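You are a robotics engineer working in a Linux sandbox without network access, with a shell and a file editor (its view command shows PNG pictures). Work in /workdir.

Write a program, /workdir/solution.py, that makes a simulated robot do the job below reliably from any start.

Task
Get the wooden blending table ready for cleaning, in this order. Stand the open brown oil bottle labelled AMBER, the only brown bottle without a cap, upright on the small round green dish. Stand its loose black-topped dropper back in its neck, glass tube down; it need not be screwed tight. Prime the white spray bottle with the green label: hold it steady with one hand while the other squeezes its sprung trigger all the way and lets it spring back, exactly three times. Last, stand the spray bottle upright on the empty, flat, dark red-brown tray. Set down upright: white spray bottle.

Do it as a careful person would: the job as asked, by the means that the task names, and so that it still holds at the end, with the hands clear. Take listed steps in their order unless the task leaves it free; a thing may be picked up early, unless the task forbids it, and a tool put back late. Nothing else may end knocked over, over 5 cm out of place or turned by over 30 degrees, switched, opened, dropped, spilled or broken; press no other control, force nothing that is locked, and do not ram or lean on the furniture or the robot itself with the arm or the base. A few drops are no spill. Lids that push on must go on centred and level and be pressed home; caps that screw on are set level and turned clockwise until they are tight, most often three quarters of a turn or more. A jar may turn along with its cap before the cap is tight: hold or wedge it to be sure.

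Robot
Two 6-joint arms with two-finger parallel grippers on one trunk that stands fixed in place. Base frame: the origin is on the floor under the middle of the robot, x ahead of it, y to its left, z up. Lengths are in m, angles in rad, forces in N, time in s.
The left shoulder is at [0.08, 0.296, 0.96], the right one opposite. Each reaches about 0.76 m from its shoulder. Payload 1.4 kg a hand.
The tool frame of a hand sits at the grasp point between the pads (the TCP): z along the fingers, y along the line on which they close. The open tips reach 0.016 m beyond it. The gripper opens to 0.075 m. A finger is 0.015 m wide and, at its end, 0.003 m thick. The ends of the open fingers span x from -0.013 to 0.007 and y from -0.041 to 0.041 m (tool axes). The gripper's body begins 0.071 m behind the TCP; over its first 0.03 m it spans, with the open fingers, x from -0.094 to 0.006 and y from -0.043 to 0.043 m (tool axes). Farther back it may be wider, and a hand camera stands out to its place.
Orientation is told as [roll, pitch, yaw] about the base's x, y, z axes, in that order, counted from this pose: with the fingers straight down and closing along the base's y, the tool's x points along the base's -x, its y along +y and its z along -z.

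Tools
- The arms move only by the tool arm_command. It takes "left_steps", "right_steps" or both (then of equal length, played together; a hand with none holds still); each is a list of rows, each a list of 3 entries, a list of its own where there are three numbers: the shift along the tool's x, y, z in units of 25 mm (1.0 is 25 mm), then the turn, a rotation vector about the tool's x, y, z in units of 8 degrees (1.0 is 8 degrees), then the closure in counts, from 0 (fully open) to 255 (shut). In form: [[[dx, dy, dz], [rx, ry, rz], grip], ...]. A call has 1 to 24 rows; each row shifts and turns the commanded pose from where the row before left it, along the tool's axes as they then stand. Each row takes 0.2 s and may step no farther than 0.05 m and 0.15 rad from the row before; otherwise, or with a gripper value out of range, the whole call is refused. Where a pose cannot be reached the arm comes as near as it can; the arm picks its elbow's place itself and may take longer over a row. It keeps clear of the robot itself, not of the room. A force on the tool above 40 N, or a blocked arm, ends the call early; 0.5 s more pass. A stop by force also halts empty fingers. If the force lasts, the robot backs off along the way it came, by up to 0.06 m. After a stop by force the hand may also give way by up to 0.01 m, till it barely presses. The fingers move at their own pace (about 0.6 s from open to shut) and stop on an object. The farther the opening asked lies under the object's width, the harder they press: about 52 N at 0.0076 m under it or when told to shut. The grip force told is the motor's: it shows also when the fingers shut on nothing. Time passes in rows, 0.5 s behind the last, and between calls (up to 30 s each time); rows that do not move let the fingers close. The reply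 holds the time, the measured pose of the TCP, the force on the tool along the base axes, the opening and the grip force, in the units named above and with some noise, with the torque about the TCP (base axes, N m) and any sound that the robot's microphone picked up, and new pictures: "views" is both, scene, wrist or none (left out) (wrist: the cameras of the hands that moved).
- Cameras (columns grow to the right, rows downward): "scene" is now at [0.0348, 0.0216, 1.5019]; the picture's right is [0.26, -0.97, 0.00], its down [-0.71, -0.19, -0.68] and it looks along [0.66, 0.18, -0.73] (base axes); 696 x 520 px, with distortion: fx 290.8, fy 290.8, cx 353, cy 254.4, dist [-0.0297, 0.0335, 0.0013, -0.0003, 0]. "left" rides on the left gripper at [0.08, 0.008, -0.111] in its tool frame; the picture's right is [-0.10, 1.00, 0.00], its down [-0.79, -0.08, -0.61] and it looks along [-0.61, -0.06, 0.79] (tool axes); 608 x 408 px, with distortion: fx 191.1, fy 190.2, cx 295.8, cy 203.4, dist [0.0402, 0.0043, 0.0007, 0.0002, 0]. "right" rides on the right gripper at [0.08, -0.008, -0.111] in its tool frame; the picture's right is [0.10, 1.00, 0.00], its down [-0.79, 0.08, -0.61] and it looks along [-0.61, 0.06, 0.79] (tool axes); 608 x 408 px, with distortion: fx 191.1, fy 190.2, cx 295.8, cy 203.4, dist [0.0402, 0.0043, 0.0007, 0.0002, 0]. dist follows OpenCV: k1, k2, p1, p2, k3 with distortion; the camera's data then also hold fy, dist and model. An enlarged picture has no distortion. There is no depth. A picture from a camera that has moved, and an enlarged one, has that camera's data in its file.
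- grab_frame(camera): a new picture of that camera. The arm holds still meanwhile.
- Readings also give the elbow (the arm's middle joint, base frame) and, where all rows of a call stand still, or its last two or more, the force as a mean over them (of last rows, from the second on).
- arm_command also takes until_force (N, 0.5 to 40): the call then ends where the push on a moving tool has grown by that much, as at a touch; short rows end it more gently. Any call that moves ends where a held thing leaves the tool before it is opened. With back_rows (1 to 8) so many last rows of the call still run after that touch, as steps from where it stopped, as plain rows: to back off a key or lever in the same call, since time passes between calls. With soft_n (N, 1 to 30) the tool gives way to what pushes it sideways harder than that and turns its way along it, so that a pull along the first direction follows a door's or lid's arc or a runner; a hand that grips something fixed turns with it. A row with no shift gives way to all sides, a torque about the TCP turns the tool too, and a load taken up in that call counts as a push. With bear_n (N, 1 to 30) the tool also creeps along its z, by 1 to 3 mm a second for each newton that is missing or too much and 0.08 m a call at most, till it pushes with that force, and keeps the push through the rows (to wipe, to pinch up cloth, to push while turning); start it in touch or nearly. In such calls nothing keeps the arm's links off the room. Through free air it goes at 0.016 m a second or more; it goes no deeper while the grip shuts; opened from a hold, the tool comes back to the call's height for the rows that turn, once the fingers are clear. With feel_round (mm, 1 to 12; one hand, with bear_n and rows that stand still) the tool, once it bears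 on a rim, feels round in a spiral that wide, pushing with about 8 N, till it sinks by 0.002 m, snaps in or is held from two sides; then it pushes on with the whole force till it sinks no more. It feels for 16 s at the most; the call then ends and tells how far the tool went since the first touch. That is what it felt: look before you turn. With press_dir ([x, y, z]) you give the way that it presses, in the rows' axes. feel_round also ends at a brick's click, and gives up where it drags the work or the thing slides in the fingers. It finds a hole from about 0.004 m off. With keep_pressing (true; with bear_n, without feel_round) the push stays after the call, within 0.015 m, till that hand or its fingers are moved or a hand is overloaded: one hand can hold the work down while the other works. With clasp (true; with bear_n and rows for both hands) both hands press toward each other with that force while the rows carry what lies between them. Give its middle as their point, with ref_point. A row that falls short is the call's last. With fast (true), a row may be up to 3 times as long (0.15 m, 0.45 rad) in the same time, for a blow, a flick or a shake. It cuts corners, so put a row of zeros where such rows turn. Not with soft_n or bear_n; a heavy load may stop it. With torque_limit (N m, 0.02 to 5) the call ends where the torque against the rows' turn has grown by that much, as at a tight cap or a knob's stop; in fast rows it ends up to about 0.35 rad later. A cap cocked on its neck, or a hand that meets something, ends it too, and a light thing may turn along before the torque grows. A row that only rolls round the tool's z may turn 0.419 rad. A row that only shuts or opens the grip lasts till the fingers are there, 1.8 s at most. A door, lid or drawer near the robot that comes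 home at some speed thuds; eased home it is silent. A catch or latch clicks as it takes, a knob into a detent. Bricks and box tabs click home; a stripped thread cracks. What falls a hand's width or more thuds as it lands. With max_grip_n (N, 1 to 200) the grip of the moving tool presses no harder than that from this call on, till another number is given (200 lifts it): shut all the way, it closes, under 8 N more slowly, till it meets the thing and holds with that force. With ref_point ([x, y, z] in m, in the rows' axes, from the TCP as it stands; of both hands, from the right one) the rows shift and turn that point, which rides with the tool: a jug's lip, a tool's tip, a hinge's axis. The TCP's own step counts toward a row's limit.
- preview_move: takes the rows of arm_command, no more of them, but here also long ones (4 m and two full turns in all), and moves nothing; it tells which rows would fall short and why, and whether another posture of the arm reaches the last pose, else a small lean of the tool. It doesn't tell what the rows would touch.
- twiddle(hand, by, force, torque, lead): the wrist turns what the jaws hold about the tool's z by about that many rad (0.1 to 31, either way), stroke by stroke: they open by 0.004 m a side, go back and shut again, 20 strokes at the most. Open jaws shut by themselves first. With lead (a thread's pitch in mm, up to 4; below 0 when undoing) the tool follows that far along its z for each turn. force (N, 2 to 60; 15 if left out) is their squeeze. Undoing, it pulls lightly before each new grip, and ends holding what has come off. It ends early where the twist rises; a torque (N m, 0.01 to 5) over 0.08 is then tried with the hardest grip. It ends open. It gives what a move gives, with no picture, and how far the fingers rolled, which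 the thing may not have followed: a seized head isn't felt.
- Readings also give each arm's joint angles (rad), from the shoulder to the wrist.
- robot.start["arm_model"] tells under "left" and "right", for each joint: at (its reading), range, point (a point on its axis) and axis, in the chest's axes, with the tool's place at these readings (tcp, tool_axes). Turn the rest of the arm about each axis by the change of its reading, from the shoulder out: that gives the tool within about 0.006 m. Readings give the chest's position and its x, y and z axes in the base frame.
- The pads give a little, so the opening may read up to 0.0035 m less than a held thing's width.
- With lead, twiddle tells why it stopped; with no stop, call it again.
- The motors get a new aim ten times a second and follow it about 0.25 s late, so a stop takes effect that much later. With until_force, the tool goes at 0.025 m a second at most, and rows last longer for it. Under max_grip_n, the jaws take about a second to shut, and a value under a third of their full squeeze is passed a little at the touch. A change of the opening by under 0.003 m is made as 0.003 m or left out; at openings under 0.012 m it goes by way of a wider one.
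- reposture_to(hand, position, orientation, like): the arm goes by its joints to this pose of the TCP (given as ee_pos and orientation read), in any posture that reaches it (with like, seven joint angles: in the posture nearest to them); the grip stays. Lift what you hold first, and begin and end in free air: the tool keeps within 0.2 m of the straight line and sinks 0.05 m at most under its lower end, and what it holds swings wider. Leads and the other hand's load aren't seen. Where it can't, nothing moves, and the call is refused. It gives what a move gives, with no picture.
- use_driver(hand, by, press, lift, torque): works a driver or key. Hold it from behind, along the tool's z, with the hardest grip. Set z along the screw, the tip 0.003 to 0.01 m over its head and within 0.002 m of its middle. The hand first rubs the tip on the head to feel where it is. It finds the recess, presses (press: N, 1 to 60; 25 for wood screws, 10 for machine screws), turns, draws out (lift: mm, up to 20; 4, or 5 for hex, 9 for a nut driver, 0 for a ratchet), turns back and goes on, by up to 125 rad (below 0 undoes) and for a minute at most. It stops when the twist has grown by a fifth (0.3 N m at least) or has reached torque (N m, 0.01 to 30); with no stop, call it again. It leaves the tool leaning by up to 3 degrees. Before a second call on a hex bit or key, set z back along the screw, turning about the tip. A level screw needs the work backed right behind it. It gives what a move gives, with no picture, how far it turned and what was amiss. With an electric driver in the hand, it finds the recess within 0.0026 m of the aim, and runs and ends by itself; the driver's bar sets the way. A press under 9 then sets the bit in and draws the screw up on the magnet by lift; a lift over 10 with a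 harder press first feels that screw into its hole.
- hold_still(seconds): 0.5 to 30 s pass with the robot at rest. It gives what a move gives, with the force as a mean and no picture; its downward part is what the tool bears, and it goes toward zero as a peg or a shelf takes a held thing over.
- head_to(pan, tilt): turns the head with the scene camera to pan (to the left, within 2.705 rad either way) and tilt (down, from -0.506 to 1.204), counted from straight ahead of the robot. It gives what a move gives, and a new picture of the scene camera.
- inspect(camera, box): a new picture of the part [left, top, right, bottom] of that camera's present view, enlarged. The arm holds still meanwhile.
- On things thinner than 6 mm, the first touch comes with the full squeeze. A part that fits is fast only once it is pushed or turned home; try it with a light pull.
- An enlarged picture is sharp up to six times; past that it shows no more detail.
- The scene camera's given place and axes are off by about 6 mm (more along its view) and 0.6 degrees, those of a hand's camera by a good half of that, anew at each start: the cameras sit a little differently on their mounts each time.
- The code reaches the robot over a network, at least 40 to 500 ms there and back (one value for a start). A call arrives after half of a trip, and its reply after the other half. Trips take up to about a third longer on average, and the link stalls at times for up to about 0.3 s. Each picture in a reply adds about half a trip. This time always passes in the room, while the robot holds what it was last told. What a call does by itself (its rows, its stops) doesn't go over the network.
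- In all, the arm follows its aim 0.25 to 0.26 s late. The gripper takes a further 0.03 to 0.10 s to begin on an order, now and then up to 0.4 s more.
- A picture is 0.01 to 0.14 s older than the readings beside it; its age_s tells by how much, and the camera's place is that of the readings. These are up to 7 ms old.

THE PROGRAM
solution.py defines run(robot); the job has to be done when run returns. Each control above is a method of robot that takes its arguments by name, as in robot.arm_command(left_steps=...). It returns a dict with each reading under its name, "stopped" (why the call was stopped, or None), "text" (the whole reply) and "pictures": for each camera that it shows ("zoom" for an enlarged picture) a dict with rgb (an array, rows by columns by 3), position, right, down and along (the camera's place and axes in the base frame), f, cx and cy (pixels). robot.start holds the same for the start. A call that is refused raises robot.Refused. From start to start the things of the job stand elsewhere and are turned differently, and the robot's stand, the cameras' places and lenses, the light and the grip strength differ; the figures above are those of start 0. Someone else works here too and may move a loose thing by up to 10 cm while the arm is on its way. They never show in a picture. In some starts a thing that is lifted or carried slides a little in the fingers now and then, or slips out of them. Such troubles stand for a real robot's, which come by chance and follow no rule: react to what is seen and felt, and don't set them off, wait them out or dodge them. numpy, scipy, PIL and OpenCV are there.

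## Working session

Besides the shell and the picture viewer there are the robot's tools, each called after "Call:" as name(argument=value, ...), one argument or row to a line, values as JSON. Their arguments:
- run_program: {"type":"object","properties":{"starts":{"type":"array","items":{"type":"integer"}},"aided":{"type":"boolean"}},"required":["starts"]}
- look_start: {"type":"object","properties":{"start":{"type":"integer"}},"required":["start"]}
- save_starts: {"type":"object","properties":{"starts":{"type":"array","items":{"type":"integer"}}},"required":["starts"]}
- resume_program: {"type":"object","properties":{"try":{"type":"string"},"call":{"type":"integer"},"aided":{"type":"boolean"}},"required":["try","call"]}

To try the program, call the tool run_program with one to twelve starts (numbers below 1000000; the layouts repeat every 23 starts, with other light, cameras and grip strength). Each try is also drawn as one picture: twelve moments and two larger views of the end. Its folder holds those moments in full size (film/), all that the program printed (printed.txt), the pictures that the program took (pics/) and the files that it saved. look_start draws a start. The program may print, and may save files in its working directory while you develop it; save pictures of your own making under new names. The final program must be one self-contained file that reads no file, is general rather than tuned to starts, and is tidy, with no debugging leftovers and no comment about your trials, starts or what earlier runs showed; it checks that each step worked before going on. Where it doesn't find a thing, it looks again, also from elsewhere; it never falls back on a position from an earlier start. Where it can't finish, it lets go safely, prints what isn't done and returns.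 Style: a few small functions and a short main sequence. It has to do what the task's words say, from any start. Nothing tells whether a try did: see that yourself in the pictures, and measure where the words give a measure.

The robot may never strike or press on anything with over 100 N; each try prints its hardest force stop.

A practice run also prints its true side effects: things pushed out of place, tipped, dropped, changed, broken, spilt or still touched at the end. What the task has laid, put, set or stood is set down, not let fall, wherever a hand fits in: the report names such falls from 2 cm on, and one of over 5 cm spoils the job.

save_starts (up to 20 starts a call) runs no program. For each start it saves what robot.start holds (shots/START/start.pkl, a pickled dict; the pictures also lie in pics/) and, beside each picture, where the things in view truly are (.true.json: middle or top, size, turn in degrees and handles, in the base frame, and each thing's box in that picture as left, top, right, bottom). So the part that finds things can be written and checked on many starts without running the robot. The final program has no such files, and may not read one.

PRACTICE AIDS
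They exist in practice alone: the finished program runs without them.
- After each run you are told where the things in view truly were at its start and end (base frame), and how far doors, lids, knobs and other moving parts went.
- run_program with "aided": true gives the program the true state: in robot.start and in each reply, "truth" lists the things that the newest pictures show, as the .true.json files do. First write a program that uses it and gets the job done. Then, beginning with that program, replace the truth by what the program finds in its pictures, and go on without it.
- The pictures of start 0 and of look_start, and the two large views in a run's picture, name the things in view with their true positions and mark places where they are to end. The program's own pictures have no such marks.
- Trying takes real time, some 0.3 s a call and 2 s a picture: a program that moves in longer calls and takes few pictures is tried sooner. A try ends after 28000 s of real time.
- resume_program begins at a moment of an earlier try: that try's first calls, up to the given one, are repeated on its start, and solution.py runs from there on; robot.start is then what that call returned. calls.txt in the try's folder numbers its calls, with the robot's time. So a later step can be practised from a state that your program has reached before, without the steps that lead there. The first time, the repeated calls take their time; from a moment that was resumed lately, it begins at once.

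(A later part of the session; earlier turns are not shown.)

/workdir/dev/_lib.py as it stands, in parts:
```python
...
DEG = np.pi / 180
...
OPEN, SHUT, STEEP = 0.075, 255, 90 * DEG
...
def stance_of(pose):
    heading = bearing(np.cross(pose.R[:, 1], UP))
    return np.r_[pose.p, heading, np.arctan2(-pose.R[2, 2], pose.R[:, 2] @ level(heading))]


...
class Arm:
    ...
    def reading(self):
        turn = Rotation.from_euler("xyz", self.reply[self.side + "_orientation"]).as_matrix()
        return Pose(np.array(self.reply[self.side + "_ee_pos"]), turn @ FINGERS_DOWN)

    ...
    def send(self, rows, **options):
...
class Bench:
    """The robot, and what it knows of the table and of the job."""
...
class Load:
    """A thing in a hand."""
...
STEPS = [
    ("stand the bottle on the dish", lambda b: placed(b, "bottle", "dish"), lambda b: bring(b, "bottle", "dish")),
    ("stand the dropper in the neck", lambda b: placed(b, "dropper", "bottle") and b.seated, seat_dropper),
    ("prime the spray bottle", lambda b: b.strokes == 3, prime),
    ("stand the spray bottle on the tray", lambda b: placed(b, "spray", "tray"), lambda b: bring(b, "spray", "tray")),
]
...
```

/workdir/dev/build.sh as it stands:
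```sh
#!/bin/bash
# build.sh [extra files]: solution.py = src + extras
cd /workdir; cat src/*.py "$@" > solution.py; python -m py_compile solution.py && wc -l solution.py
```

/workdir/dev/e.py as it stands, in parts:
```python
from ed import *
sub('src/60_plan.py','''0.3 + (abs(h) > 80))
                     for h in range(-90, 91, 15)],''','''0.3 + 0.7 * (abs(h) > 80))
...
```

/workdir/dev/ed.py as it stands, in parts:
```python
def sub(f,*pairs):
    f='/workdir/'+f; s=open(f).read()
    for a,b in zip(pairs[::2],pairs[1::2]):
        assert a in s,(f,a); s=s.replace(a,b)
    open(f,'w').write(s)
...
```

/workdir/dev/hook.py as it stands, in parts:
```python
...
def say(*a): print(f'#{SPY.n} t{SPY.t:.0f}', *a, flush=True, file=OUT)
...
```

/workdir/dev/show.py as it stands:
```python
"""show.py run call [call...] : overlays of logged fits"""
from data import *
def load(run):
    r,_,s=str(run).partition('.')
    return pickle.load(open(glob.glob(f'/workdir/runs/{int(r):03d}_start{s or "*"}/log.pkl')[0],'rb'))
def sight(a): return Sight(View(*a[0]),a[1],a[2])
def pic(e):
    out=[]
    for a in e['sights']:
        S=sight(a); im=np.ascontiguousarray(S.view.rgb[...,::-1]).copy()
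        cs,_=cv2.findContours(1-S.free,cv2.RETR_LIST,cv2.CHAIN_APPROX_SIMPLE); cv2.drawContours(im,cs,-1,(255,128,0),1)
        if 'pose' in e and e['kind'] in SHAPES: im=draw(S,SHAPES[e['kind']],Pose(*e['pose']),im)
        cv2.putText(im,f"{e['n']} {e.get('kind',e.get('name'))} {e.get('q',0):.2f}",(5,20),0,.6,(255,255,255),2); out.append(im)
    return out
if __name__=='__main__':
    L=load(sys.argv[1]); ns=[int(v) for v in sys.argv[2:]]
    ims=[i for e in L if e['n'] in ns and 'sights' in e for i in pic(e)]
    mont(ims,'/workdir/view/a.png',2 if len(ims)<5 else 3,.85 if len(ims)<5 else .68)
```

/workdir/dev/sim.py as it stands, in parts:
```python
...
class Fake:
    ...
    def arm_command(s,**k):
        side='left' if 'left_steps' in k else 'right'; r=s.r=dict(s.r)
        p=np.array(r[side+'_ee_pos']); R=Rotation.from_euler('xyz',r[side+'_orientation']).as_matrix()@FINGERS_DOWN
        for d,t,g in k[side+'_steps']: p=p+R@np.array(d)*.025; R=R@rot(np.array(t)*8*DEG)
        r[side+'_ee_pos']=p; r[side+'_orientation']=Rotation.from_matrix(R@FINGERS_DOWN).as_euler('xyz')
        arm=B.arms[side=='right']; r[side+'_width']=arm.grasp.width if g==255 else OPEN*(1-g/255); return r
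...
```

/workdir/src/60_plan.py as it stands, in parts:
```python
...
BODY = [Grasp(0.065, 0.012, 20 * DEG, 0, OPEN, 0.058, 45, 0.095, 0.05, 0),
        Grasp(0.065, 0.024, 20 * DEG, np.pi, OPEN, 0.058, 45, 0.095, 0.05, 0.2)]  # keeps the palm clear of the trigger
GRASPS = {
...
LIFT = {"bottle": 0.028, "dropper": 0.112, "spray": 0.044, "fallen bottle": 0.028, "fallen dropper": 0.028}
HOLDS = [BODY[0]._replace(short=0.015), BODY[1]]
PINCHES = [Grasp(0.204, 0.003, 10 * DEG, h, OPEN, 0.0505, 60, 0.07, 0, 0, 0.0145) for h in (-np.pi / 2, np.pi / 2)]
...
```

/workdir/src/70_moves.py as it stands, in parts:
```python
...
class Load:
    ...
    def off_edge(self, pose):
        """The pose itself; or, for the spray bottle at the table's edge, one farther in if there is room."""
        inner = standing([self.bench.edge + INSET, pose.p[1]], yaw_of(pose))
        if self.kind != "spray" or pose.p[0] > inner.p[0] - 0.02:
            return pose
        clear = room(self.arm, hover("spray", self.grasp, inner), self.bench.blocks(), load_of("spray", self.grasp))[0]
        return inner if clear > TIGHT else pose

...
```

Call:
run_program(
  starts=[5110,5112,5115,5116,5117,5119,5120,5103],
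  aided=true,
)

```text
start 5110: the program ran to its end; ended at 377 s after 341 calls; force stops 0; side effects: none; picture: runs/067_start5110/film.png
truly, at the start (base frame, m): dropper bottle middle [0.683, 0.208, 0.977], turned -175.0 degrees; card dish middle [0.451, 0.244, 0.935], turned 49.0 degrees; dropper cap middle [0.57, 0.45, 0.985], turned -90.0 degrees; trigger bottle of glass cleaner middle [0.583, 0.142, 1.065], turned 7.0 degrees; spray bottle trigger middle [0.546, 0.137, 1.155], turned to -0.0 degrees (shut 0.0, open 20.0); card tray middle [0.521, -0.023, 0.936], turned -65.0 degrees; dropper bottle middle [0.712, 0.407, 0.977], turned -43.0 degrees
truly, at the end (base frame, m): dropper bottle middle [0.458, 0.244, 0.981], turned 165.0 degrees; card dish middle [0.451, 0.244, 0.935], turned 49.0 degrees; dropper cap middle [0.458, 0.244, 1.01], turned -134.0 degrees; trigger bottle of glass cleaner middle [0.518, -0.022, 1.071], turned -60.0 degrees; spray bottle trigger middle [0.5, 0.01, 1.161], turned to -0.0 degrees (shut 0.0, open 20.0); card tray middle [0.521, -0.023, 0.936], turned -65.0 degrees
truly, parts that move: spray bottle trigger turns from 0 (shut) to 20 (open) degrees: -0 at the start, -0 to 20 on the way, -0 at the end
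Done.

start 5112: the program ran to its end; ended at 269 s after 295 calls; force stops 0; side effects: none; picture: runs/067_start5112/film.png
truly, at the start (base frame, m): dropper bottle middle [0.618, 0.122, 0.977], turned 52.0 degrees; card dish middle [0.511, 0.182, 0.935], turned 8.0 degrees; dropper cap middle [0.57, 0.3, 0.985], turned -90.0 degrees; trigger bottle of glass cleaner middle [0.464, 0.016, 1.065], turned 35.0 degrees; spray bottle trigger middle [0.434, -0.005, 1.155], turned to -0.0 degrees (shut 0.0, open 20.0); card tray middle [0.544, -0.254, 0.936], turned -139.0 degrees; dropper bottle middle [0.712, 0.257, 0.977], turned -43.0 degrees; dropper bottle middle [0.718, 0.306, 0.977], turned -133.0 degrees; dropper bottle middle [0.718, 0.359, 0.977], turned 72.0 degrees; dropper bottle middle [0.677, 0.501, 0.977], turned -126.0 degrees; dropper cap middle [0.712, 0.257, 1.004], turned -43.0 degrees; dropper cap middle [0.718, 0.306, 1.004], turned -133.0 degrees; dropper cap middle [0.718, 0.359, 1.004], turned 72.0 degrees; dropper cap middle [0.677, 0.501, 1.004], turned -126.0 degrees; blotter stand middle [0.74, -0.25, 0.95], turned -90.0 degrees
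truly, at the end (base frame, m): dropper bottle middle [0.52, 0.18, 0.981], turned 73.0 degrees; card dish middle [0.511, 0.182, 0.935], turned 8.0 degrees; dropper cap middle [0.52, 0.18, 1.01], turned -114.0 degrees; trigger bottle of glass cleaner middle [0.539, -0.254, 1.071], turned 43.0 degrees; spray bottle trigger middle [0.512, -0.278, 1.161], turned to -0.0 degrees (shut 0.0, open 20.0); card tray middle [0.544, -0.254, 0.936], turned -139.0 degrees
truly, parts that move: spray bottle trigger turns from 0 (shut) to 20 (open) degrees: -0 at the start, -0 to 20 on the way, -0 at the end
the right hand has lost its hold
Done.

start 5115: the program ran to its end; ended at 297 s after 320 calls; force stops 0; side effects: none; picture: runs/067_start5115/film.png
truly, at the start (base frame, m): dropper bottle middle [0.673, 0.177, 0.977], turned -136.0 degrees; card dish middle [0.418, 0.333, 0.935], turned -137.0 degrees; trigger bottle of glass cleaner middle [0.466, 0.123, 1.065], turned 32.0 degrees; spray bottle trigger middle [0.435, 0.103, 1.155], turned to -0.0 degrees (shut 0.0, open 20.0); card tray middle [0.554, -0.151, 0.936], turned -171.0 degrees; dropper cap middle [0.662, 0.357, 1.004], turned -43.0 degrees; dropper bottle middle [0.662, 0.357, 0.977], turned -43.0 degrees; dropper cap middle [0.668, 0.406, 1.004], turned -133.0 degrees; dropper bottle middle [0.668, 0.406, 0.977], turned -133.0 degrees; dropper cap middle [0.668, 0.459, 1.004], turned 72.0 degrees; dropper bottle middle [0.668, 0.459, 0.977], turned 72.0 degrees; dropper cap middle [0.627, 0.601, 1.004], turned -126.0 degrees; dropper bottle middle [0.627, 0.601, 0.977], turned -126.0 degrees
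truly, at the end (base frame, m): dropper bottle middle [0.421, 0.332, 0.981], turned -133.0 degrees; card dish middle [0.418, 0.333, 0.935], turned -137.0 degrees; dropper cap middle [0.421, 0.332, 1.01], turned -91.0 degrees; trigger bottle of glass cleaner middle [0.548, -0.154, 1.071], turned 8.0 degrees; spray bottle trigger middle [0.512, -0.159, 1.161], turned to -0.0 degrees (shut 0.0, open 20.0); card tray middle [0.554, -0.151, 0.936], turned -171.0 degrees; dropper cap middle [0.662, 0.357, 1.004], turned -43.0 degrees
truly, parts that move: spray bottle trigger turns from 0 (shut) to 20 (open) degrees: -0 at the start, -0 to 20 on the way, -0 at the end; balance power switch turns from -10 (shut) to 10 (open) degrees: -10 at the start, -10 to -10 on the way, -10 at the end
Done.

start 5116: the program ran to its end; ended at 347 s after 302 calls; force stops 0; side effects: none; picture: runs/067_start5116/film.png
truly, at the start (base frame, m): dropper bottle middle [0.636, 0.187, 0.977], turned -33.0 degrees; card dish middle [0.431, 0.185, 0.935], turned -167.0 degrees; dropper cap middle [0.57, 0.3, 0.985], turned -90.0 degrees; trigger bottle of glass cleaner middle [0.433, 0.012, 1.065], turned 35.0 degrees; spray bottle trigger middle [0.403, -0.009, 1.155], turned to -0.0 degrees (shut 0.0, open 20.0); card tray middle [0.609, -0.127, 0.936], turned 57.0 degrees; dropper bottle middle [0.712, 0.257, 0.977], turned -43.0 degrees; dropper bottle middle [0.718, 0.306, 0.977], turned -133.0 degrees; dropper bottle middle [0.718, 0.359, 0.977], turned 72.0 degrees; dropper bottle middle [0.677, 0.501, 0.977], turned -126.0 degrees; dropper cap middle [0.712, 0.257, 1.004], turned -43.0 degrees; dropper cap middle [0.718, 0.306, 1.004], turned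 -133.0 degrees; dropper cap middle [0.718, 0.359, 1.004], turned 72.0 degrees; dropper cap middle [0.677, 0.501, 1.004], turned -126.0 degrees; blotter stand middle [0.74, -0.25, 0.95], turned -90.0 degrees
truly, at the end (base frame, m): dropper bottle middle [0.438, 0.183, 0.981], turned -65.0 degrees; card dish middle [0.431, 0.185, 0.935], turned -167.0 degrees; dropper cap middle [0.438, 0.183, 1.01], turned -99.0 degrees; trigger bottle of glass cleaner middle [0.6, -0.126, 1.071], turned 58.0 degrees; spray bottle trigger middle [0.58, -0.157, 1.161], turned to -0.0 degrees (shut 0.0, open 20.0); card tray middle [0.609, -0.127, 0.936], turned 57.0 degrees
truly, parts that move: spray bottle trigger turns from 0 (shut) to 20 (open) degrees: -0 at the start, -0 to 20 on the way, -0 at the end
the right hand has lost its hold
Done.

start 5117: the program ran to its end; ended at 377 s after 327 calls; force stops 0; side effects: none; picture: runs/067_start5117/film.png
truly, at the start (base frame, m): dropper bottle middle [0.644, 0.179, 0.977], turned -80.0 degrees; card dish middle [0.455, 0.234, 0.935], turned -131.0 degrees; dropper cap middle [0.57, 0.3, 0.985], turned -90.0 degrees; trigger bottle of glass cleaner middle [0.562, 0.023, 1.065], turned 103.0 degrees; spray bottle trigger middle [0.57, -0.013, 1.155], turned to -0.0 degrees (shut 0.0, open 20.0); card tray middle [0.473, -0.235, 0.936], turned 3.0 degrees; dropper bottle middle [0.712, 0.257, 0.977], turned -43.0 degrees; dropper bottle middle [0.718, 0.306, 0.977], turned -133.0 degrees; dropper bottle middle [0.718, 0.359, 0.977], turned 72.0 degrees; dropper bottle middle [0.677, 0.501, 0.977], turned -126.0 degrees; dropper cap middle [0.712, 0.257, 1.004], turned -43.0 degrees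; dropper cap middle [0.718, 0.306, 1.004], turned -133.0 degrees; dropper cap middle [0.718, 0.359, 1.004], turned 72.0 degrees; dropper cap middle [0.677, 0.501, 1.004], turned -126.0 degrees
truly, at the end (base frame, m): dropper bottle middle [0.459, 0.235, 0.981], turned -92.0 degrees; card dish middle [0.455, 0.234, 0.935], turned -131.0 degrees; dropper cap middle [0.459, 0.235, 1.01], turned -102.0 degrees; trigger bottle of glass cleaner middle [0.469, -0.233, 1.071], turned 3.0 degrees; spray bottle trigger middle [0.433, -0.234, 1.161], turned to -0.0 degrees (shut 0.0, open 20.0); card tray middle [0.473, -0.235, 0.936], turned 3.0 degrees
truly, parts that move: spray bottle trigger turns from 0 (shut) to 20 (open) degrees: -0 at the start, -0 to 20 on the way, -0 at the end
Done.

start 5119: the program ran to its end; ended at 361 s after 392 calls; force stops 0; side effects: none; picture: runs/067_start5119/film.png
truly, at the start (base frame, m): dropper bottle middle [0.641, 0.285, 0.977], turned -26.0 degrees; card dish middle [0.481, 0.383, 0.935], turned -32.0 degrees; trigger bottle of glass cleaner middle [0.33, 0.244, 1.065], turned 44.0 degrees; spray bottle trigger middle [0.304, 0.219, 1.155], turned to -0.0 degrees (shut 0.0, open 20.0); card tray middle [0.505, 0.034, 0.936], turned 112.0 degrees; dropper cap middle [0.612, 0.457, 1.004], turned -43.0 degrees; dropper bottle middle [0.612, 0.457, 0.977], turned -43.0 degrees; dropper cap middle [0.618, 0.506, 1.004], turned -133.0 degrees; dropper bottle middle [0.618, 0.506, 0.977], turned -133.0 degrees; dropper cap middle [0.618, 0.559, 1.004], turned 72.0 degrees; dropper bottle middle [0.618, 0.559, 0.977], turned 72.0 degrees; dropper bottle middle [0.716, 0.4, 0.994], turned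 146.0 degrees; dropper bottle middle [0.716, 0.349, 0.994], turned -145.0 degrees; dropper bottle middle [0.713, 0.457, 0.994], turned 170.0 degrees; dropper cap middle [0.577, 0.701, 1.004], turned -126.0 degrees; dropper bottle middle [0.577, 0.701, 0.977], turned -126.0 degrees
truly, at the end (base frame, m): dropper bottle middle [0.489, 0.385, 0.981], turned -37.0 degrees; card dish middle [0.481, 0.383, 0.935], turned -32.0 degrees; dropper cap middle [0.489, 0.385, 1.01], turned -106.0 degrees; trigger bottle of glass cleaner middle [0.507, 0.032, 1.071], turned 106.0 degrees; spray bottle trigger middle [0.518, -0.003, 1.161], turned to -0.0 degrees (shut 0.0, open 20.0); card tray middle [0.505, 0.034, 0.936], turned 112.0 degrees; dropper cap middle [0.612, 0.457, 1.004], turned -43.0 degrees; dropper cap middle [0.618, 0.506, 1.004], turned -133.0 degrees; dropper bottle middle [0.612, 0.457, 0.977], turned -43.0 degrees; dropper cap middle [0.618, 0.559, 1.004], turned 72.0 degrees; dropper bottle middle [0.618, 0.506, 0.977], turned -133.0 degrees; dropper bottle middle [0.618, 0.559, 0.977], turned 72.0 degrees
truly, parts that move: spray bottle trigger turns from 0 (shut) to 20 (open) degrees: -0 at the start, -0 to 20 on the way, -0 at the end
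the tube missed the neck
Done.

start 5120: the program ran to its end; ended at 352 s after 323 calls; force stops 0; side effects: none; picture: runs/067_start5120/film.png
truly, at the start (base frame, m): dropper bottle middle [0.679, 0.155, 0.977], turned 9.0 degrees; card dish middle [0.5, 0.196, 0.935], turned -73.0 degrees; dropper cap middle [0.57, 0.3, 0.985], turned -90.0 degrees; trigger bottle of glass cleaner middle [0.522, 0.052, 1.065], turned -63.0 degrees; spray bottle trigger middle [0.505, 0.085, 1.155], turned to -0.0 degrees (shut 0.0, open 20.0); card tray middle [0.468, -0.155, 0.936], turned -30.0 degrees; dropper bottle middle [0.712, 0.257, 0.977], turned -43.0 degrees; dropper bottle middle [0.718, 0.306, 0.977], turned -133.0 degrees; dropper bottle middle [0.718, 0.359, 0.977], turned 72.0 degrees; dropper bottle middle [0.677, 0.501, 0.977], turned -126.0 degrees; dropper cap middle [0.712, 0.257, 1.004], turned -43.0 degrees; dropper cap middle [0.718, 0.306, 1.004], turned -133.0 degrees; dropper cap middle [0.718, 0.359, 1.004], turned 72.0 degrees; blotter stand middle [0.74, -0.25, 0.95], turned -90.0 degrees; dropper cap middle [0.677, 0.501, 1.004], turned -126.0 degrees
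truly, at the end (base frame, m): dropper bottle middle [0.509, 0.191, 0.981], turned 6.0 degrees; card dish middle [0.5, 0.196, 0.935], turned -73.0 degrees; dropper cap middle [0.509, 0.191, 1.01], turned -113.0 degrees; trigger bottle of glass cleaner middle [0.465, -0.154, 1.071], turned -29.0 degrees; spray bottle trigger middle [0.433, -0.137, 1.161], turned to -0.0 degrees (shut 0.0, open 20.0); card tray middle [0.468, -0.155, 0.936], turned -30.0 degrees
truly, parts that move: spray bottle trigger turns from 0 (shut) to 20 (open) degrees: -0 at the start, -0 to 20 on the way, -0 at the end
Done.

start 5103: the program ran to its end; ended at 290 s after 267 calls; force stops 0; side effects: none; picture: runs/067_start5103/film.png
truly, at the start (base frame, m): dropper bottle middle [0.664, 0.05, 0.977], turned 103.0 degrees; card dish middle [0.496, 0.067, 0.935], turned -121.0 degrees; dropper cap middle [0.52, 0.25, 0.985], turned -90.0 degrees; trigger bottle of glass cleaner middle [0.542, -0.069, 1.065], turned 66.0 degrees; spray bottle trigger middle [0.527, -0.103, 1.155], turned to -0.0 degrees (shut 0.0, open 20.0); card tray middle [0.403, -0.141, 0.936], turned -99.0 degrees; dropper cap middle [0.627, 0.451, 1.004], turned -126.0 degrees; dropper bottle middle [0.627, 0.451, 0.977], turned -126.0 degrees; dropper cap middle [0.668, 0.309, 1.004], turned 72.0 degrees; dropper cap middle [0.668, 0.256, 1.004], turned -133.0 degrees; dropper cap middle [0.662, 0.207, 1.004], turned -43.0 degrees; dropper bottle middle [0.668, 0.309, 0.977], turned 72.0 degrees; dropper bottle middle [0.668, 0.256, 0.977], turned -133.0 degrees; dropper bottle middle [0.662, 0.207, 0.977], turned -43.0 degrees; dropper cap middle [0.631, 0.505, 1.004], turned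 167.0 degrees; dropper bottle middle [0.631, 0.505, 0.977], turned 167.0 degrees
truly, at the end (base frame, m): dropper bottle middle [0.501, 0.063, 0.981], turned 102.0 degrees; card dish middle [0.496, 0.067, 0.935], turned -121.0 degrees; dropper cap middle [0.501, 0.063, 1.01], turned -140.0 degrees; trigger bottle of glass cleaner middle [0.401, -0.14, 1.071], turned 78.0 degrees; spray bottle trigger middle [0.393, -0.176, 1.161], turned to -0.0 degrees (shut 0.0, open 20.0); card tray middle [0.403, -0.141, 0.936], turned -99.0 degrees; dropper cap middle [0.627, 0.451, 1.004], turned -126.0 degrees; dropper cap middle [0.631, 0.505, 1.004], turned 167.0 degrees; dropper bottle middle [0.627, 0.451, 0.977], turned -126.0 degrees; dropper bottle middle [0.631, 0.505, 0.977], turned 167.0 degrees
truly, parts that move: spray bottle trigger turns from 0 (shut) to 20 (open) degrees: -0 at the start, -0 to 20 on the way, -0 at the end
Done.
```

```bash
cd /workdir; for s in 5112 5116; do echo == $s; awk '/PLAN spray/{p=1} p' runs/067_start$s/log.txt | grep -E "PLAN|SETBACK|TEXT|shut|HAND|fit spray|lower" | cut -c1-140 | head -34; done
```

```text
== 5112
#194 t168 PLAN spray -> tray right z0.065 p20 h34->41 [0.476 0.017] [ 0.552 -0.25 ]
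#199 t174 HAND right shift [ 5.8 -3.6 -1.5] turn [-1.4 -0.8 -0.4]
#209 t184 shut right 0.0559 41.4 shift [ 5.  -2.5 -0. ] turn [-1.5 -0.7 -0.4]
#221 t195 TEXT None stopped in row 4 (right hand): the held thing left the tool; the commanded pose is now the measured one
#221 t195 SETBACK the right hand has lost its hold
#232 t207 PLAN spray -> tray right z0.065 p20 h33->41 [ 0.44  -0.005] [ 0.553 -0.253]
#237 t213 HAND right shift [ 6.2 -3.6 -0. ] turn [-1.2 -0.7 -0.3]
#247 t224 shut right 0.0559 41.7 shift [ 5.5 -3.2  0. ] turn [-1.5 -0.7 -0.4]
#260 t234   fit spray q0.83 -guess [ 4.5 -2.  -5.6] -true [16.9  1.1 -5.5] lean 1.0/1 yaw -145/-146
#260 t234   fit spray q0.84 -guess [ 1.  -0.5 -0.1] -true [12.4  1.1 -1.7] lean 0.7/1 yaw -146/-146
#263 t237   fit spray q0.90 -guess [ 2.1  1.1 -2.2] -true [15.4  1.2 -4.3] lean 3.5/3 yaw -146/-146
#263 t237   fit spray q0.90 -guess [ 0.5 -0.3  0. ] -true [13.5  1.4 -2.9] lean 3.4/3 yaw -146/-146
#266 t240   fit spray q0.87 -guess [-1.1 -0.1  1.1] -true [12.3  1.2 -1.2] lean 4.0/4 yaw -144/-143
#266 t240   fit spray q0.87 -guess [-0.3  0.2 -0.1] -true [13.4  0.9 -2.1] lean 4.0/4 yaw -144/-143
#269 t243   fit spray q0.83 -guess [-2.1  0.2  2.2] -true [11.6  2.  -0.5] lean 3.5/4 yaw -142/-140
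#269 t243   fit spray q0.83 -guess [-0.5  0.3 -0.2] -true [13.6  1.2 -2. ] lean 3.6/4 yaw -142/-140
#273 t245   fit spray q0.83 -guess [-0.6  1.5 -0.5] -true [14.6  1.7 -2.8] lean 2.0/2 yaw -140/-139
#273 t245   fit spray q0.83 -guess [-0.3  0.2 -0.1] -true [15.6  1.2 -3.6] lean 2.0/2 yaw -140/-139
#280 t251   fit spray q0.78 -guess [-1.3 -1.3  0.9] -true [12.8  2.3 -1.9] lean 0.2/0 yaw -140/-138
#280 t251   fit spray q0.78 -guess [-0.2  0.1 -0. ] -true [13.4  2.  -2.4] lean 0.1/0 yaw -140/-138
#280 t251 lower from [ 0.4 -2.2 16.8]
#283 t257 lowered to [-2.   0.1 -3.1]
#285 t257   fit spray q0.79 -guess [-1.4  0.7 -0.4] -true [12.3  2.1 -1.5] lean 0.2/0 yaw -139/-137
#291 t267   fit spray q0.79 -guess [-2.8  1.5 -1.2] -true [12.1  2.9 -3.3] lean 0.4/0 yaw -139/-137
== 5116
#184 t203 PLAN spray -> tray right z0.065 p20 h33->57 [0.428 0.012] [ 0.598 -0.122]
#189 t210 HAND right shift [-16.2   2.4  -3. ] turn [ 0.6 -0.6 -1.3]
#201 t226 shut right 0.0562 41.4 shift [-19.2   0.6  -1. ] turn [ 0.7 -0.7 -1.2]
#214 t238   fit spray q0.86 -guess [-35.1 -26.1 -37.6] -true [-1.8  4.6 -6.1] lean 10.2/10 yaw -147/-147
#214 t238   fit spray q0.72 -guess [-0.2  0.6  4.4] -true [ 20.3   5.6 -24.9] lean 9.5/10 yaw -143/-147
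#214 t238 SETBACK the right hand has lost its hold
#233 t264 PLAN spray -> tray right z0.065 p20 h32->56 [ 0.397 -0.007] [ 0.596 -0.121]
#238 t271 HAND right shift [-15.    5.1  -1. ] turn [ 0.7 -0.7 -1.2]
#249 t286 shut right 0.0557 40.5 shift [-15.3   4.4  -1.6] turn [ 0.7 -0.7 -1.2]
#263 t299   fit spray q0.82 -guess [ 4.3  0.3 -7. ] -true [-3.6  4.4 -6.2] lean 1.9/2 yaw -148/-148
#263 t299   fit spray q0.82 -guess [ 0.9 -0.5 -0.1] -true [-7.9  4.3 -2.4] lean 1.7/2 yaw -149/-148
#266 t303   fit spray q0.87 -guess [ 5.3  1.6 -1.2] -true [-3.9  4.3 -5.2] lean 6.2/6 yaw -142/-142
#266 t303   fit spray q0.86 -guess [ 1.2 -0.6  0.6] -true [-8.9  4.7 -1. ] lean 5.8/6 yaw -143/-142
#269 t307   fit spray q0.83 -guess [ 2.7  0.4 -4.6] -true [-5.   4.7 -4.8] lean 6.5/6 yaw -132/-132
#269 t307   fit spray q0.82 -guess [ 0.7 -0.4  0.3] -true [-7.9  5.1 -2.7] lean 6.3/6 yaw -133/-132
#273 t310   fit spray q0.79 -guess [ 5.3 -1.  -2.5] -true [-3.8  4.7 -5.5] lean 3.2/3 yaw -124/-123
#273 t310   fit spray q0.80 -guess [ 1.3 -0.7  0.6] -true [-9.6  6.  -1.6] lean 3.1/3 yaw -125/-123
#280 t318   fit spray q0.80 -guess [ 2.4 -2.4 -3.8] -true [-5.7  5.2 -5.3] lean 0.6/0 yaw -123/-122
#280 t318   fit spray q0.80 -guess [ 0.9 -0.4  0.4] -true [-9.1  6.  -2.7] lean 0.2/0 yaw -124/-122
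#287 t324   fit spray q0.82 -guess [ 2.5 -0.3 -3. ] -true [-5.2  5.2 -5.6] lean 1.1/1 yaw -123/-122
#287 t324   fit spray q0.81 -guess [ 0.7 -0.3  0.3] -true [-7.9  5.8 -3.4] lean 0.8/1 yaw -124/-122
#287 t324 lower from [-0.3  0.1 13.5]
#290 t332 lowered to [-3.7 -0.6 -5.2]
#292 t332   fit spray q0.85 -guess [-0.5  0.2 -1.1] -true [-9.9  6.3 -1.8] lean 0.0/0 yaw -124/-122
#298 t344   fit spray q0.85 -guess [-2.6 -0.6 -2.2] -true [-7.1  4.7 -4.1] lean 0.3/0 yaw -123/-122
```

```bash
cd /workdir; for s in 5110 5115 5117 5119 5120 5103; do echo == $s; grep -E "PLAN spray|fit spray" runs/067_start$s/log.txt | sed -E 's/.*PLAN spray -> (\w+) (\w+) (z[0-9.]+).*/\n\1 \2 \3:/; s/.*lean ([0-9.]+)\/([0-9]+).*/\2/' | tr '\n' ' '; echo; done
```

```text
== 5110
0  None left z0.065: 1 1 3 3 3 3 2 2 2 2 2 2 2 2 0 0  tray left z0.065: 0 0 5 5 6 6 1 1 0 0 0 0 
== 5115
0  None right z0.065: 1 1 2 2 3 3 2 2 2 2 0 0  tray right z0.065: 1 1 1 1 2 2 0 0 0 0 0 0 
== 5117
0  None left z0.187: 0 0 3 3 5 5 5 5 5 5 0 0  tray right z0.065: 1 1 3 3 3 3 3 3 3 3 0 0 0 0 
== 5119
0  None right z0.065: 1 1 2 2 2 2 2 2 2 2 1 1 0 0  tray left z0.187: 1 1 5 5 6 6 5 5 4 4 4 4 5 5 6 6 3 3 1 0 
== 5120
0  None right z0.187: 2 2 3 3 4 4 1 1  tray left z0.065: 2 2 4 4 4 4 3 3 2 2 1 1 0 0 
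== 5103
0  tray left z0.187: 1 1 4 4 6 6 5 5 3 3 1 1 2 2 1 0 
```

```bash
cd /workdir; grep SURVEY runs/067_start5116/log.txt | tail -3 | cut -c1-100; cat dev/v8.py | head -20; cd dev; python v8.py 67.5116 200 228 right | cut -c1-170
```

```text
#184 t203 SURVEY unseen [] gone [] fallen [] edge 0.375 clutter 23
#233 t264 SURVEY unseen [] gone [] fallen [] edge 0.375 clutter 23
#302 t344 SURVEY unseen [] gone [] fallen [] edge 0.375 clutter 23
"""v8.py RUN a b side: command minus reading, relative to call a"""
from show import *
a,b,side=int(sys.argv[2]),int(sys.argv[3]),sys.argv[4]; C=None
for e in load(sys.argv[1]):
    if e['what']=='cmd' and a<=e['n']<=b and e['side']==side:
        r=e['r']; R=Rotation.from_euler('xyz',r[side+'_orientation']).as_matrix()@FINGERS_DOWN; P=Pose(np.array(r[side+'_ee_pos']),R)
        if C is None: C=P
        else:
            for d,w,g in e['rows']: C=Pose(C.p+C.R@np.array(d)*.025,C.R@rot(np.array(w)*8*DEG))
        st=stance_of(P)
        print(e['n'],len(e['rows']),st[:3],(st[3:]/DEG).round(1),'slack',((C.p-P.p)*1000).round(1),(rotvec(P.R.T@C.R)/DEG).round(1),'F',r[side+'_force'],r[side+'_width'])
200 1 [0.425 0.001 0.993] [33.2 20.5] slack [0. 0. 0.] [0. 0. 0.] F [1.1, 0.5, 1.1] 0.0749
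201 1 [ 0.424 -0.001  0.99 ] [33.  21.3] slack [1.  1.8 3.3] [-0.2 -0.8  0.1] F [0.5, -0.3, 0.5] 0.0562
202 2 [ 0.424 -0.001  0.992] [32.9 22.2] slack [ 0.7  2.1 13.7] [-0.3 -1.7  0.2] F [1.7, 1.4, -3.9] 0.0562
203 2 [ 0.422 -0.003  0.993] [33.  23.1] slack [ 2.8  4.2 23. ] [-0.4 -3.5  0.4] F [1.8, 2.7, -4.5] 0.0562
204 1 [ 0.421 -0.003  0.993] [33.  23.1] slack [ 5.2  5.9 31.9] [-0.5 -5.3  0.5] F [3.6, 4.5, -5.4] 0.0562
205 1 [ 0.422 -0.003  0.994] [32.8 23.1] slack [ 7.2  8.3 40. ] [-0.7 -7.1  0.6] F [5.2, 6.1, -3.1] 0.0562
206 1 [ 0.421 -0.002  0.994] [33.  23.1] slack [10.   9.6 48.4] [-0.7 -8.9  0.7] F [0.2, 0.0, -6.8] 0.0562
207 1 [ 0.421 -0.003  0.994] [32.9 23. ] slack [12.3 11.5 56.4] [ -0.9 -10.7   0.8] F [0.5, 0.6, -6.1] 0.0562
208 1 [ 0.422 -0.003  0.995] [33.2 22.9] slack [14.3 13.6 64. ] [ -0.8 -12.3   1.1] F [0.1, 0.5, -6.7] 0.0562
209 1 [ 0.422 -0.003  0.995] [33.  22.9] slack [16.3 15.4 71.5] [ -0.8 -14.    1.3] F [-0.9, -1.6, -6.0] 0.0562
210 1 [ 0.422 -0.003  0.995] [33.2 22.8] slack [17.7 17.5 78.6] [ -0.8 -15.5   1.7] F [2.1, 4.6, -5.7] 0.0562
211 1 [ 0.424 -0.001  0.998] [33. 22.] slack [17.8 17.6 83.2] [ -0.9 -16.2   2. ] F [-4.7, -3.4, -8.2] 0.0562
212 4 [0.429 0.005 1.032] [33.1 19.8] slack [11.8 11.2 85.9] [ -0.8 -14.7   2. ] F [-0.6, -1.0, -8.1] 0.055
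215 10 [ 0.425 -0.     1.028] [33.5 10.2] slack [ 6.3  5.9 77.4] [ -0.6 -14.6   1.6] F [2.7, 3.0, -6.0] 0.055
216 3 [ 0.421 -0.003  1.029] [33.6  7.9] slack [ 4.6  3.6 64.3] [ -0.3 -12.2   1. ] F [3.9, 2.7, -4.3] 0.055
217 3 [ 0.42  -0.005  1.028] [33.6  8. ] slack [ 4.3  3.  53. ] [ 0.  -9.8  0.8] F [3.8, 4.2, -4.6] 0.055
218 3 [ 0.419 -0.005  1.028] [33.5  8.3] slack [ 4.7  3.  41.4] [ 0.2 -7.7  0.6] F [2.0, 1.3, -4.8] 0.055
219 3 [ 0.419 -0.005  1.028] [33.6  8.3] slack [ 5.1  3.1 29.9] [ 0.5 -5.6  0.5] F [4.1, 1.8, -1.1] 0.055
220 3 [ 0.42  -0.006  1.027] [33.3  8.4] slack [ 4.8  4.1 18.6] [ 0.5 -3.7  0.4] F [-1.2, -0.9, -0.8] 0.055
221 3 [ 0.421 -0.005  1.025] [33.2  8.4] slack [3.1 3.5 8. ] [ 0.3 -1.7  0.4] F [-2.4, -2.0, -1.4] 0.055
222 1 [ 0.421 -0.004  1.025] [33.4  8.4] slack [3.6 3.  8. ] [ 0.6 -1.7  0.5] F [-0.2, -0.3, -0.5] 0.0749
223 7 [ 0.397 -0.023  0.996] [32.4 20.1] slack [ 0.1  3.8 10.7] [-0.1 -1.7  0.2] F [-0.5, -0.5, -4.2] 0.0749
224 1 [ 0.394 -0.022  1.001] [32.6 19.8] slack [-1.   3.8  9.5] [-0.6 -1.5  0.1] F [-0.1, -0.4, -2.8] 0.0749
225 1 [ 0.394 -0.022  1.001] [32.6 19.8] slack [-1.   3.8  9.5] [-0.6 -1.5  0.1] F [0.4, -0.8, -2.8] 0.0749
226 11 [ 0.315 -0.072  1.058] [33.  19.1] slack [-2.7  0.9  0.3] [-0.2 -0.8  0.1] F [1.9, -0.2, 0.9] 0.0749
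227 14 [ 0.25  -0.381  1.147] [-30.5  40.3] slack [-2.6  0.6 -0.5] [-0.7 -0.4  1. ] F [0.7, 1.3, -3.5] 0.0749
```

```bash
cd /workdir; python - <<'E'
import sys; sys.path.insert(0,'dev')
from ed import sub
sub('src/60_plan.py','''0.095, 0.05, 0.2)]  # keeps the palm clear of the trigger''','''0.095, 0.05, 2.5)]  # clear of the trigger, so off balance''')
sub('src/60_plan.py','''HOLDS = [BODY[0]._replace(short=0.015), BODY[1]]''','''HOLDS = [BODY[0]._replace(short=0.015), BODY[1]._replace(cost=0.2)]''')
sub('src/70_moves.py','''pose.p[0] > inner.p[0] - 0.02:''','''pose.p[0] > inner.p[0] - 0.012:''')
E
cd dev; timeout 570 python sim.py 'range(23)' '[0]' v | cut -c1-190 | sed 's/search spray //g; s/bottle>dish:. //; s/dropper>bottle:. //'
```

```text
0/0 13s spray>[0.46 0.09]:l prime spray>tray:l  
1/0 8s spray>[0.47 0.12]:ln prime spray>tray:rn  
2/0 10s prime spray>[ 0.46 -0.06]:ln spray>tray:rn  
3/0 7s spray>[ 0.46 -0.18]:ln prime spray>tray:ln  
4/0 10s spray>[ 0.46 -0.18]:ln prime spray>tray:rn  
5/0 6s spray>[ 0.48 -0.09]:l prime spray>tray:rn  
6/0 7s prime spray>tray:rn  
7/0 3s spray>[ 0.45 -0.09]:r prime spray>tray:r  
8/0 12s spray>[ 0.6  -0.24]:rn spray>[ 0.52 -0.15]:rn prime spray>tray:rn  
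9/0 10s spray>[ 0.42 -0.21]:rn prime spray>tray:rn  
10/0 6s prime spray>tray:rn  
11/0 12s spray>[ 0.6  -0.06]:ln prime spray>tray:rn  
12/0 9s prime spray>tray:rn  
13/0 9s spray>[ 0.36 -0.12]:rn prime spray>tray:ln  
14/0 10s spray>[0.45 0.03]:rn prime spray>tray:ln  
15/0 7s spray>[ 0.47 -0.03]:r prime spray>tray:r  
16/0 10s prime spray>tray:r  
17/0 14s spray>[0.47 0.24]:rn prime spray>tray:rn  
18/0 11s spray>[0.4  0.12]:r prime spray>tray:r  
19/0 6s prime spray>tray:rn  
20/0 16s spray>[ 0.53 -0.18]:ln spray>[ 0.53 -0.15]:ln prime spray>tray:ln  
21/0 14s spray>[ 0.41 -0.18]:ln prime spray>tray:rn  
22/0 16s spray>[ 0.62 -0.24]:rn spray>[ 0.47 -0.15]:r prime spray>tray:r  
ok 23 of 23 mean carries 3.9130434782608696 neck 1.391304347826087
```

```bash
cd /workdir; cat > dev/neck.py <<'E'


# fixture: only the last step; the grip on the neck is loosened after the first two lifts
STEPS[:] = STEPS[3:]
_b2 = Bench.__init__
def _bb(self, robot):
    _b2(self, robot); self.strokes = 3
Bench.__init__ = _bb
_lift = Load.lift; LOOSE = [2]
def tell(what, arm):
    arm.robot.grab_frame(camera='scene'); t = TRUTH['spray'][0]
    say('TRUE', what, t['centre'], 'tilt', t['tilt'], 'yaw', t['yaw'], 'hand', stance_of(arm.pose)[:3], round(stance_of(arm.pose)[4] / DEG), 'w', arm.width, 'lead', round((arm.command.p - arm.reading.p)[2] * 1000))
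def _lf(self):
    _lift(self)
    if self.kind == 'spray' and self.grasp.height > .1 and LOOSE[0] and not getattr(self, 'loosened', 0):
        LOOSE[0] -= 1; self.loosened = 1; a = self.arm; tell('lifted', a)
        grip = int(SHUT * (1 - .035 / OPEN))
        a.reply = a.robot.arm_command(**{a.side + '_steps': [[[0, 0, 0], [0, 0, 0], grip]] * (1 + LOOSE[0]) + [[[0, 0, 0], [0, 0, 0], SHUT]]}, max_grip_n=45)
        if a.reply['stopped']: a.command = a.reading
        tell('loosened', a)
        a.send([[[0, 0, 0], [0, 0, 0], SHUT]], max_grip_n=45)
        tell('shut again', a)
Load.lift = _lf
_rel = Load.release
def _r(self):
    tell('before release', self.arm)
    try: _rel(self)
    finally: tell('released', self.arm)
Load.release = _r
_lg = let_go
def let_go(bench, arm):
    _lg(bench, arm); tell('home', arm)
TURNS = 6
E
dev/build.sh dev/hook.py dev/neck.py
```

```text
1790 solution.py
```

Call:
run_program(
  starts=[6,10,12,13,19,9],
  aided=true,
)

```text
start 6: the program ran to its end; ended at 213 s after 176 calls; force stops 0; side effects: none; picture: runs/068_start6/film.png
truly, at the start (base frame, m): dropper bottle middle [0.618, 0.122, 0.977], turned 52.0 degrees; card dish middle [0.511, 0.182, 0.935], turned 8.0 degrees; dropper cap middle [0.57, 0.3, 0.985], turned -90.0 degrees; trigger bottle of glass cleaner middle [0.464, 0.016, 1.065], turned 35.0 degrees; spray bottle trigger middle [0.434, -0.005, 1.155], turned to -0.0 degrees (shut 0.0, open 20.0); card tray middle [0.544, -0.254, 0.936], turned -139.0 degrees; dropper bottle middle [0.712, 0.257, 0.977], turned -43.0 degrees; dropper bottle middle [0.718, 0.306, 0.977], turned -133.0 degrees; dropper bottle middle [0.718, 0.359, 0.977], turned 72.0 degrees; dropper bottle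 middle [0.677, 0.501, 0.977], turned -126.0 degrees; dropper cap middle [0.712, 0.257, 1.004], turned -43.0 degrees; dropper cap middle [0.718, 0.306, 1.004], turned -133.0 degrees; dropper cap middle [0.718, 0.359, 1.004], turned 72.0 degrees; blotter stand middle [0.74, -0.25, 0.95], turned -90.0 degrees; dropper cap middle [0.677, 0.501, 1.004], turned -126.0 degrees
truly, at the end (base frame, m): dropper bottle middle [0.618, 0.122, 0.977], turned 52.0 degrees; card dish middle [0.511, 0.182, 0.935], turned 8.0 degrees; dropper cap middle [0.57, 0.3, 0.985], turned -90.0 degrees; trigger bottle of glass cleaner middle [0.537, -0.249, 1.071], turned 39.0 degrees; spray bottle trigger middle [0.508, -0.273, 1.161], turned to -0.0 degrees (shut 0.0, open 20.0); card tray middle [0.544, -0.254, 0.936], turned -139.0 degrees
truly, parts that move: spray bottle trigger turns from 0 (shut) to 20 (open) degrees: -0 at the start, -0 to -0 on the way, -0 at the end
the right hand has lost its hold
the right hand has lost its hold
Done.

start 10: the program ran to its end; ended at 187 s after 174 calls; force stops 0; side effects: none; picture: runs/068_start10/film.png
truly, at the start (base frame, m): dropper bottle middle [0.636, 0.187, 0.977], turned -33.0 degrees; card dish middle [0.431, 0.185, 0.935], turned -167.0 degrees; dropper cap middle [0.57, 0.3, 0.985], turned -90.0 degrees; trigger bottle of glass cleaner middle [0.433, 0.012, 1.065], turned 35.0 degrees; spray bottle trigger middle [0.403, -0.009, 1.155], turned to -0.0 degrees (shut 0.0, open 20.0); card tray middle [0.609, -0.127, 0.936], turned 57.0 degrees; dropper bottle middle [0.677, 0.501, 0.977], turned -126.0 degrees; dropper cap middle [0.677, 0.501, 1.004], turned -126.0 degrees; dropper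 bottle middle [0.718, 0.359, 0.977], turned 72.0 degrees; dropper bottle middle [0.681, 0.555, 0.977], turned 167.0 degrees; dropper bottle middle [0.718, 0.306, 0.977], turned -133.0 degrees; dropper bottle middle [0.712, 0.257, 0.977], turned -43.0 degrees; blotter stand middle [0.74, -0.25, 0.95], turned -90.0 degrees; dropper cap middle [0.718, 0.359, 1.004], turned 72.0 degrees
truly, at the end (base frame, m): dropper bottle middle [0.636, 0.187, 0.977], turned -33.0 degrees; card dish middle [0.431, 0.185, 0.935], turned -167.0 degrees; dropper cap middle [0.57, 0.3, 0.985], turned -90.0 degrees; trigger bottle of glass cleaner middle [0.598, -0.125, 1.071], turned 53.0 degrees; spray bottle trigger middle [0.576, -0.154, 1.161], turned to -0.0 degrees (shut 0.0, open 20.0); card tray middle [0.609, -0.127, 0.936], turned 57.0 degrees
truly, parts that move: spray bottle trigger turns from 0 (shut) to 20 (open) degrees: -0 at the start, -0 to -0 on the way, -0 at the end
the right hand has lost its hold
the right hand has lost its hold
Done.

start 12: the program ran to its end; ended at 206 s after 171 calls; force stops 0; side effects: none; picture: runs/068_start12/film.png
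truly, at the start (base frame, m): dropper bottle middle [0.707, 0.025, 0.977], turned 87.0 degrees; card dish middle [0.426, 0.075, 0.935], turned 79.0 degrees; dropper cap middle [0.57, 0.2, 0.985], turned -90.0 degrees; trigger bottle of glass cleaner middle [0.483, -0.069, 1.065], turned -105.0 degrees; spray bottle trigger middle [0.492, -0.033, 1.155], turned to -0.0 degrees (shut 0.0, open 20.0); card tray middle [0.529, -0.234, 0.936], turned -84.0 degrees; dropper bottle middle [0.677, 0.401, 0.977], turned -126.0 degrees; dropper cap middle [0.677, 0.401, 1.004], turned -126.0 degrees; dropper bottle middle [0.681, 0.455, 0.977], turned 167.0 degrees; dropper bottle middle [0.718, 0.259, 0.977], turned 72.0 degrees; dropper cap middle [0.681, 0.455, 1.004], turned 167.0 degrees; dropper bottle middle [0.718, 0.206, 0.977], turned -133.0 degrees; dropper cap middle [0.718, 0.259, 1.004], turned 72.0 degrees; dropper bottle middle [0.712, 0.157, 0.977], turned -43.0 degrees; dropper cap middle [0.718, 0.206, 1.004], turned -133.0 degrees; blotter stand middle [0.74, -0.35, 0.95], turned -90.0 degrees
truly, at the end (base frame, m): dropper bottle middle [0.707, 0.025, 0.977], turned 87.0 degrees; card dish middle [0.426, 0.075, 0.935], turned 79.0 degrees; dropper cap middle [0.57, 0.2, 0.985], turned -90.0 degrees; trigger bottle of glass cleaner middle [0.519, -0.229, 1.071], turned -83.0 degrees; spray bottle trigger middle [0.515, -0.192, 1.161], turned to -0.0 degrees (shut 0.0, open 20.0); card tray middle [0.529, -0.234, 0.936], turned -84.0 degrees
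truly, parts that move: spray bottle trigger turns from 0 (shut) to 20 (open) degrees: -0 at the start, -0 to -0 on the way, -0 at the end
the right hand has lost its hold
the right hand has lost its hold
Done.

start 13: the program ran to its end; ended at 372 s after 342 calls; force stops 0; side effects: none; picture: runs/068_start13/film.png
truly, at the start (base frame, m): dropper bottle middle [0.641, 0.285, 0.977], turned -26.0 degrees; card dish middle [0.481, 0.383, 0.935], turned -32.0 degrees; trigger bottle of glass cleaner middle [0.33, 0.244, 1.065], turned 44.0 degrees; spray bottle trigger middle [0.304, 0.219, 1.155], turned to -0.0 degrees (shut 0.0, open 20.0); card tray middle [0.505, 0.034, 0.936], turned 112.0 degrees; dropper cap middle [0.612, 0.457, 1.004], turned -43.0 degrees; dropper bottle middle [0.612, 0.457, 0.977], turned -43.0 degrees; dropper cap middle [0.618, 0.506, 1.004], turned -133.0 degrees; dropper bottle middle [0.618, 0.506, 0.977], turned -133.0 degrees; dropper cap middle [0.618, 0.559, 1.004], turned 72.0 degrees; dropper bottle middle [0.618, 0.559, 0.977], turned 72.0 degrees; dropper bottle middle [0.716, 0.4, 0.994], turned 146.0 degrees; dropper bottle middle [0.716, 0.349, 0.994], turned -145.0 degrees; dropper cap middle [0.577, 0.701, 1.004], turned -126.0 degrees; dropper bottle middle [0.713, 0.457, 0.994], turned 170.0 degrees; dropper bottle middle [0.577, 0.701, 0.977], turned -126.0 degrees
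truly, at the end (base frame, m): dropper bottle middle [0.641, 0.285, 0.977], turned -26.0 degrees; card dish middle [0.481, 0.383, 0.935], turned -32.0 degrees; dropper cap middle [0.47, 0.5, 0.985], turned -90.0 degrees; trigger bottle of glass cleaner middle [0.503, 0.036, 1.071], turned 108.0 degrees; spray bottle trigger middle [0.514, 0.001, 1.161], turned to -0.0 degrees (shut 0.0, open 20.0); card tray middle [0.505, 0.034, 0.936], turned 112.0 degrees; dropper cap middle [0.612, 0.457, 1.004], turned -43.0 degrees; dropper cap middle [0.618, 0.506, 1.004], turned -133.0 degrees; dropper bottle middle [0.612, 0.457, 0.977], turned -43.0 degrees; dropper cap middle [0.618, 0.559, 1.004], turned 72.0 degrees; dropper bottle middle [0.618, 0.506, 0.977], turned -133.0 degrees
truly, parts that move: spray bottle trigger turns from 0 (shut) to 20 (open) degrees: -0 at the start, -0 to -0 on the way, -0 at the end
the right hand has lost its hold
the right hand has lost its hold
the right hand has lost its hold
the right hand has lost its hold
Done.

start 19: the program ran to its end; ended at 191 s after 172 calls; force stops 0; side effects: spray tipped; spray on the floor; picture: runs/068_start19/film.png
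truly, at the start (base frame, m): dropper bottle middle [0.698, 0.139, 0.977], turned -122.0 degrees; card dish middle [0.584, 0.16, 0.935], turned -59.0 degrees; dropper cap middle [0.57, 0.3, 0.985], turned -90.0 degrees; trigger bottle of glass cleaner middle [0.438, -0.004, 1.065], turned 149.0 degrees; spray bottle trigger middle [0.47, -0.023, 1.155], turned to -0.0 degrees (shut 0.0, open 20.0); card tray middle [0.561, -0.224, 0.936], turned 135.0 degrees; dropper bottle middle [0.712, 0.257, 0.977], turned -43.0 degrees; dropper bottle middle [0.718, 0.306, 0.977], turned -133.0 degrees; dropper bottle middle [0.718, 0.359, 0.977], turned 72.0 degrees; dropper bottle middle [0.677, 0.501, 0.977], turned -126.0 degrees; dropper cap middle [0.712, 0.257, 1.004], turned -43.0 degrees; dropper cap middle [0.718, 0.306, 1.004], turned -133.0 degrees; dropper cap middle [0.718, 0.359, 1.004], turned 72.0 degrees; blotter stand middle [0.74, -0.25, 0.95], turned -90.0 degrees; dropper cap middle [0.677, 0.501, 1.004], turned -126.0 degrees
truly, at the end (base frame, m): dropper bottle middle [0.698, 0.139, 0.977], turned -122.0 degrees; card dish middle [0.584, 0.16, 0.935], turned -59.0 degrees; dropper cap middle [0.57, 0.3, 0.985], turned -90.0 degrees; trigger bottle of glass cleaner middle [0.292, 0.013, 0.056], turned -71.0 degrees; spray bottle trigger middle [0.359, 0.08, 0.034], turned to -0.0 degrees (shut 0.0, open 20.0); card tray middle [0.561, -0.224, 0.936], turned 135.0 degrees
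truly, parts that move: spray bottle trigger turns from 0 (shut) to 20 (open) degrees: -0 at the start, -0 to -0 on the way, -0 at the end
the right hand has lost its hold
the spray is not to be seen
the spray is not to be seen
the spray is not to be seen
the spray is not to be seen
the spray is not to be seen
Not done: stand the spray bottle on the tray

start 9: the program ran to its end; ended at 177 s after 191 calls; force stops 0; side effects: none; picture: runs/068_start9/film.png
truly, at the start (base frame, m): dropper bottle middle [0.673, 0.177, 0.977], turned -136.0 degrees; card dish middle [0.418, 0.333, 0.935], turned -137.0 degrees; trigger bottle of glass cleaner middle [0.466, 0.123, 1.065], turned 32.0 degrees; spray bottle trigger middle [0.435, 0.103, 1.155], turned to -0.0 degrees (shut 0.0, open 20.0); card tray middle [0.554, -0.151, 0.936], turned -171.0 degrees; dropper cap middle [0.662, 0.357, 1.004], turned -43.0 degrees; dropper bottle middle [0.662, 0.357, 0.977], turned -43.0 degrees; dropper cap middle [0.668, 0.406, 1.004], turned -133.0 degrees; dropper bottle middle [0.668, 0.406, 0.977], turned -133.0 degrees; dropper cap middle [0.668, 0.459, 1.004], turned 72.0 degrees; dropper bottle middle [0.668, 0.459, 0.977], turned 72.0 degrees; dropper cap middle [0.627, 0.601, 1.004], turned -126.0 degrees; dropper bottle middle [0.627, 0.601, 0.977], turned -126.0 degrees
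truly, at the end (base frame, m): dropper bottle middle [0.673, 0.177, 0.977], turned -136.0 degrees; card dish middle [0.418, 0.333, 0.935], turned -137.0 degrees; dropper cap middle [0.52, 0.4, 0.985], turned -90.0 degrees; trigger bottle of glass cleaner middle [0.545, -0.151, 1.071], turned 7.0 degrees; spray bottle trigger middle [0.509, -0.156, 1.161], turned to -0.0 degrees (shut 0.0, open 20.0); card tray middle [0.554, -0.151, 0.936], turned -171.0 degrees; dropper cap middle [0.662, 0.357, 1.004], turned -43.0 degrees; dropper cap middle [0.668, 0.406, 1.004], turned -133.0 degrees
truly, parts that move: spray bottle trigger turns from 0 (shut) to 20 (open) degrees: -0 at the start, -0 to -0 on the way, -0 at the end; balance power switch turns from -10 (shut) to 10 (open) degrees: -10 at the start, -10 to -10 on the way, -10 at the end
the right hand has lost its hold
the right hand has lost its hold
Done.
```

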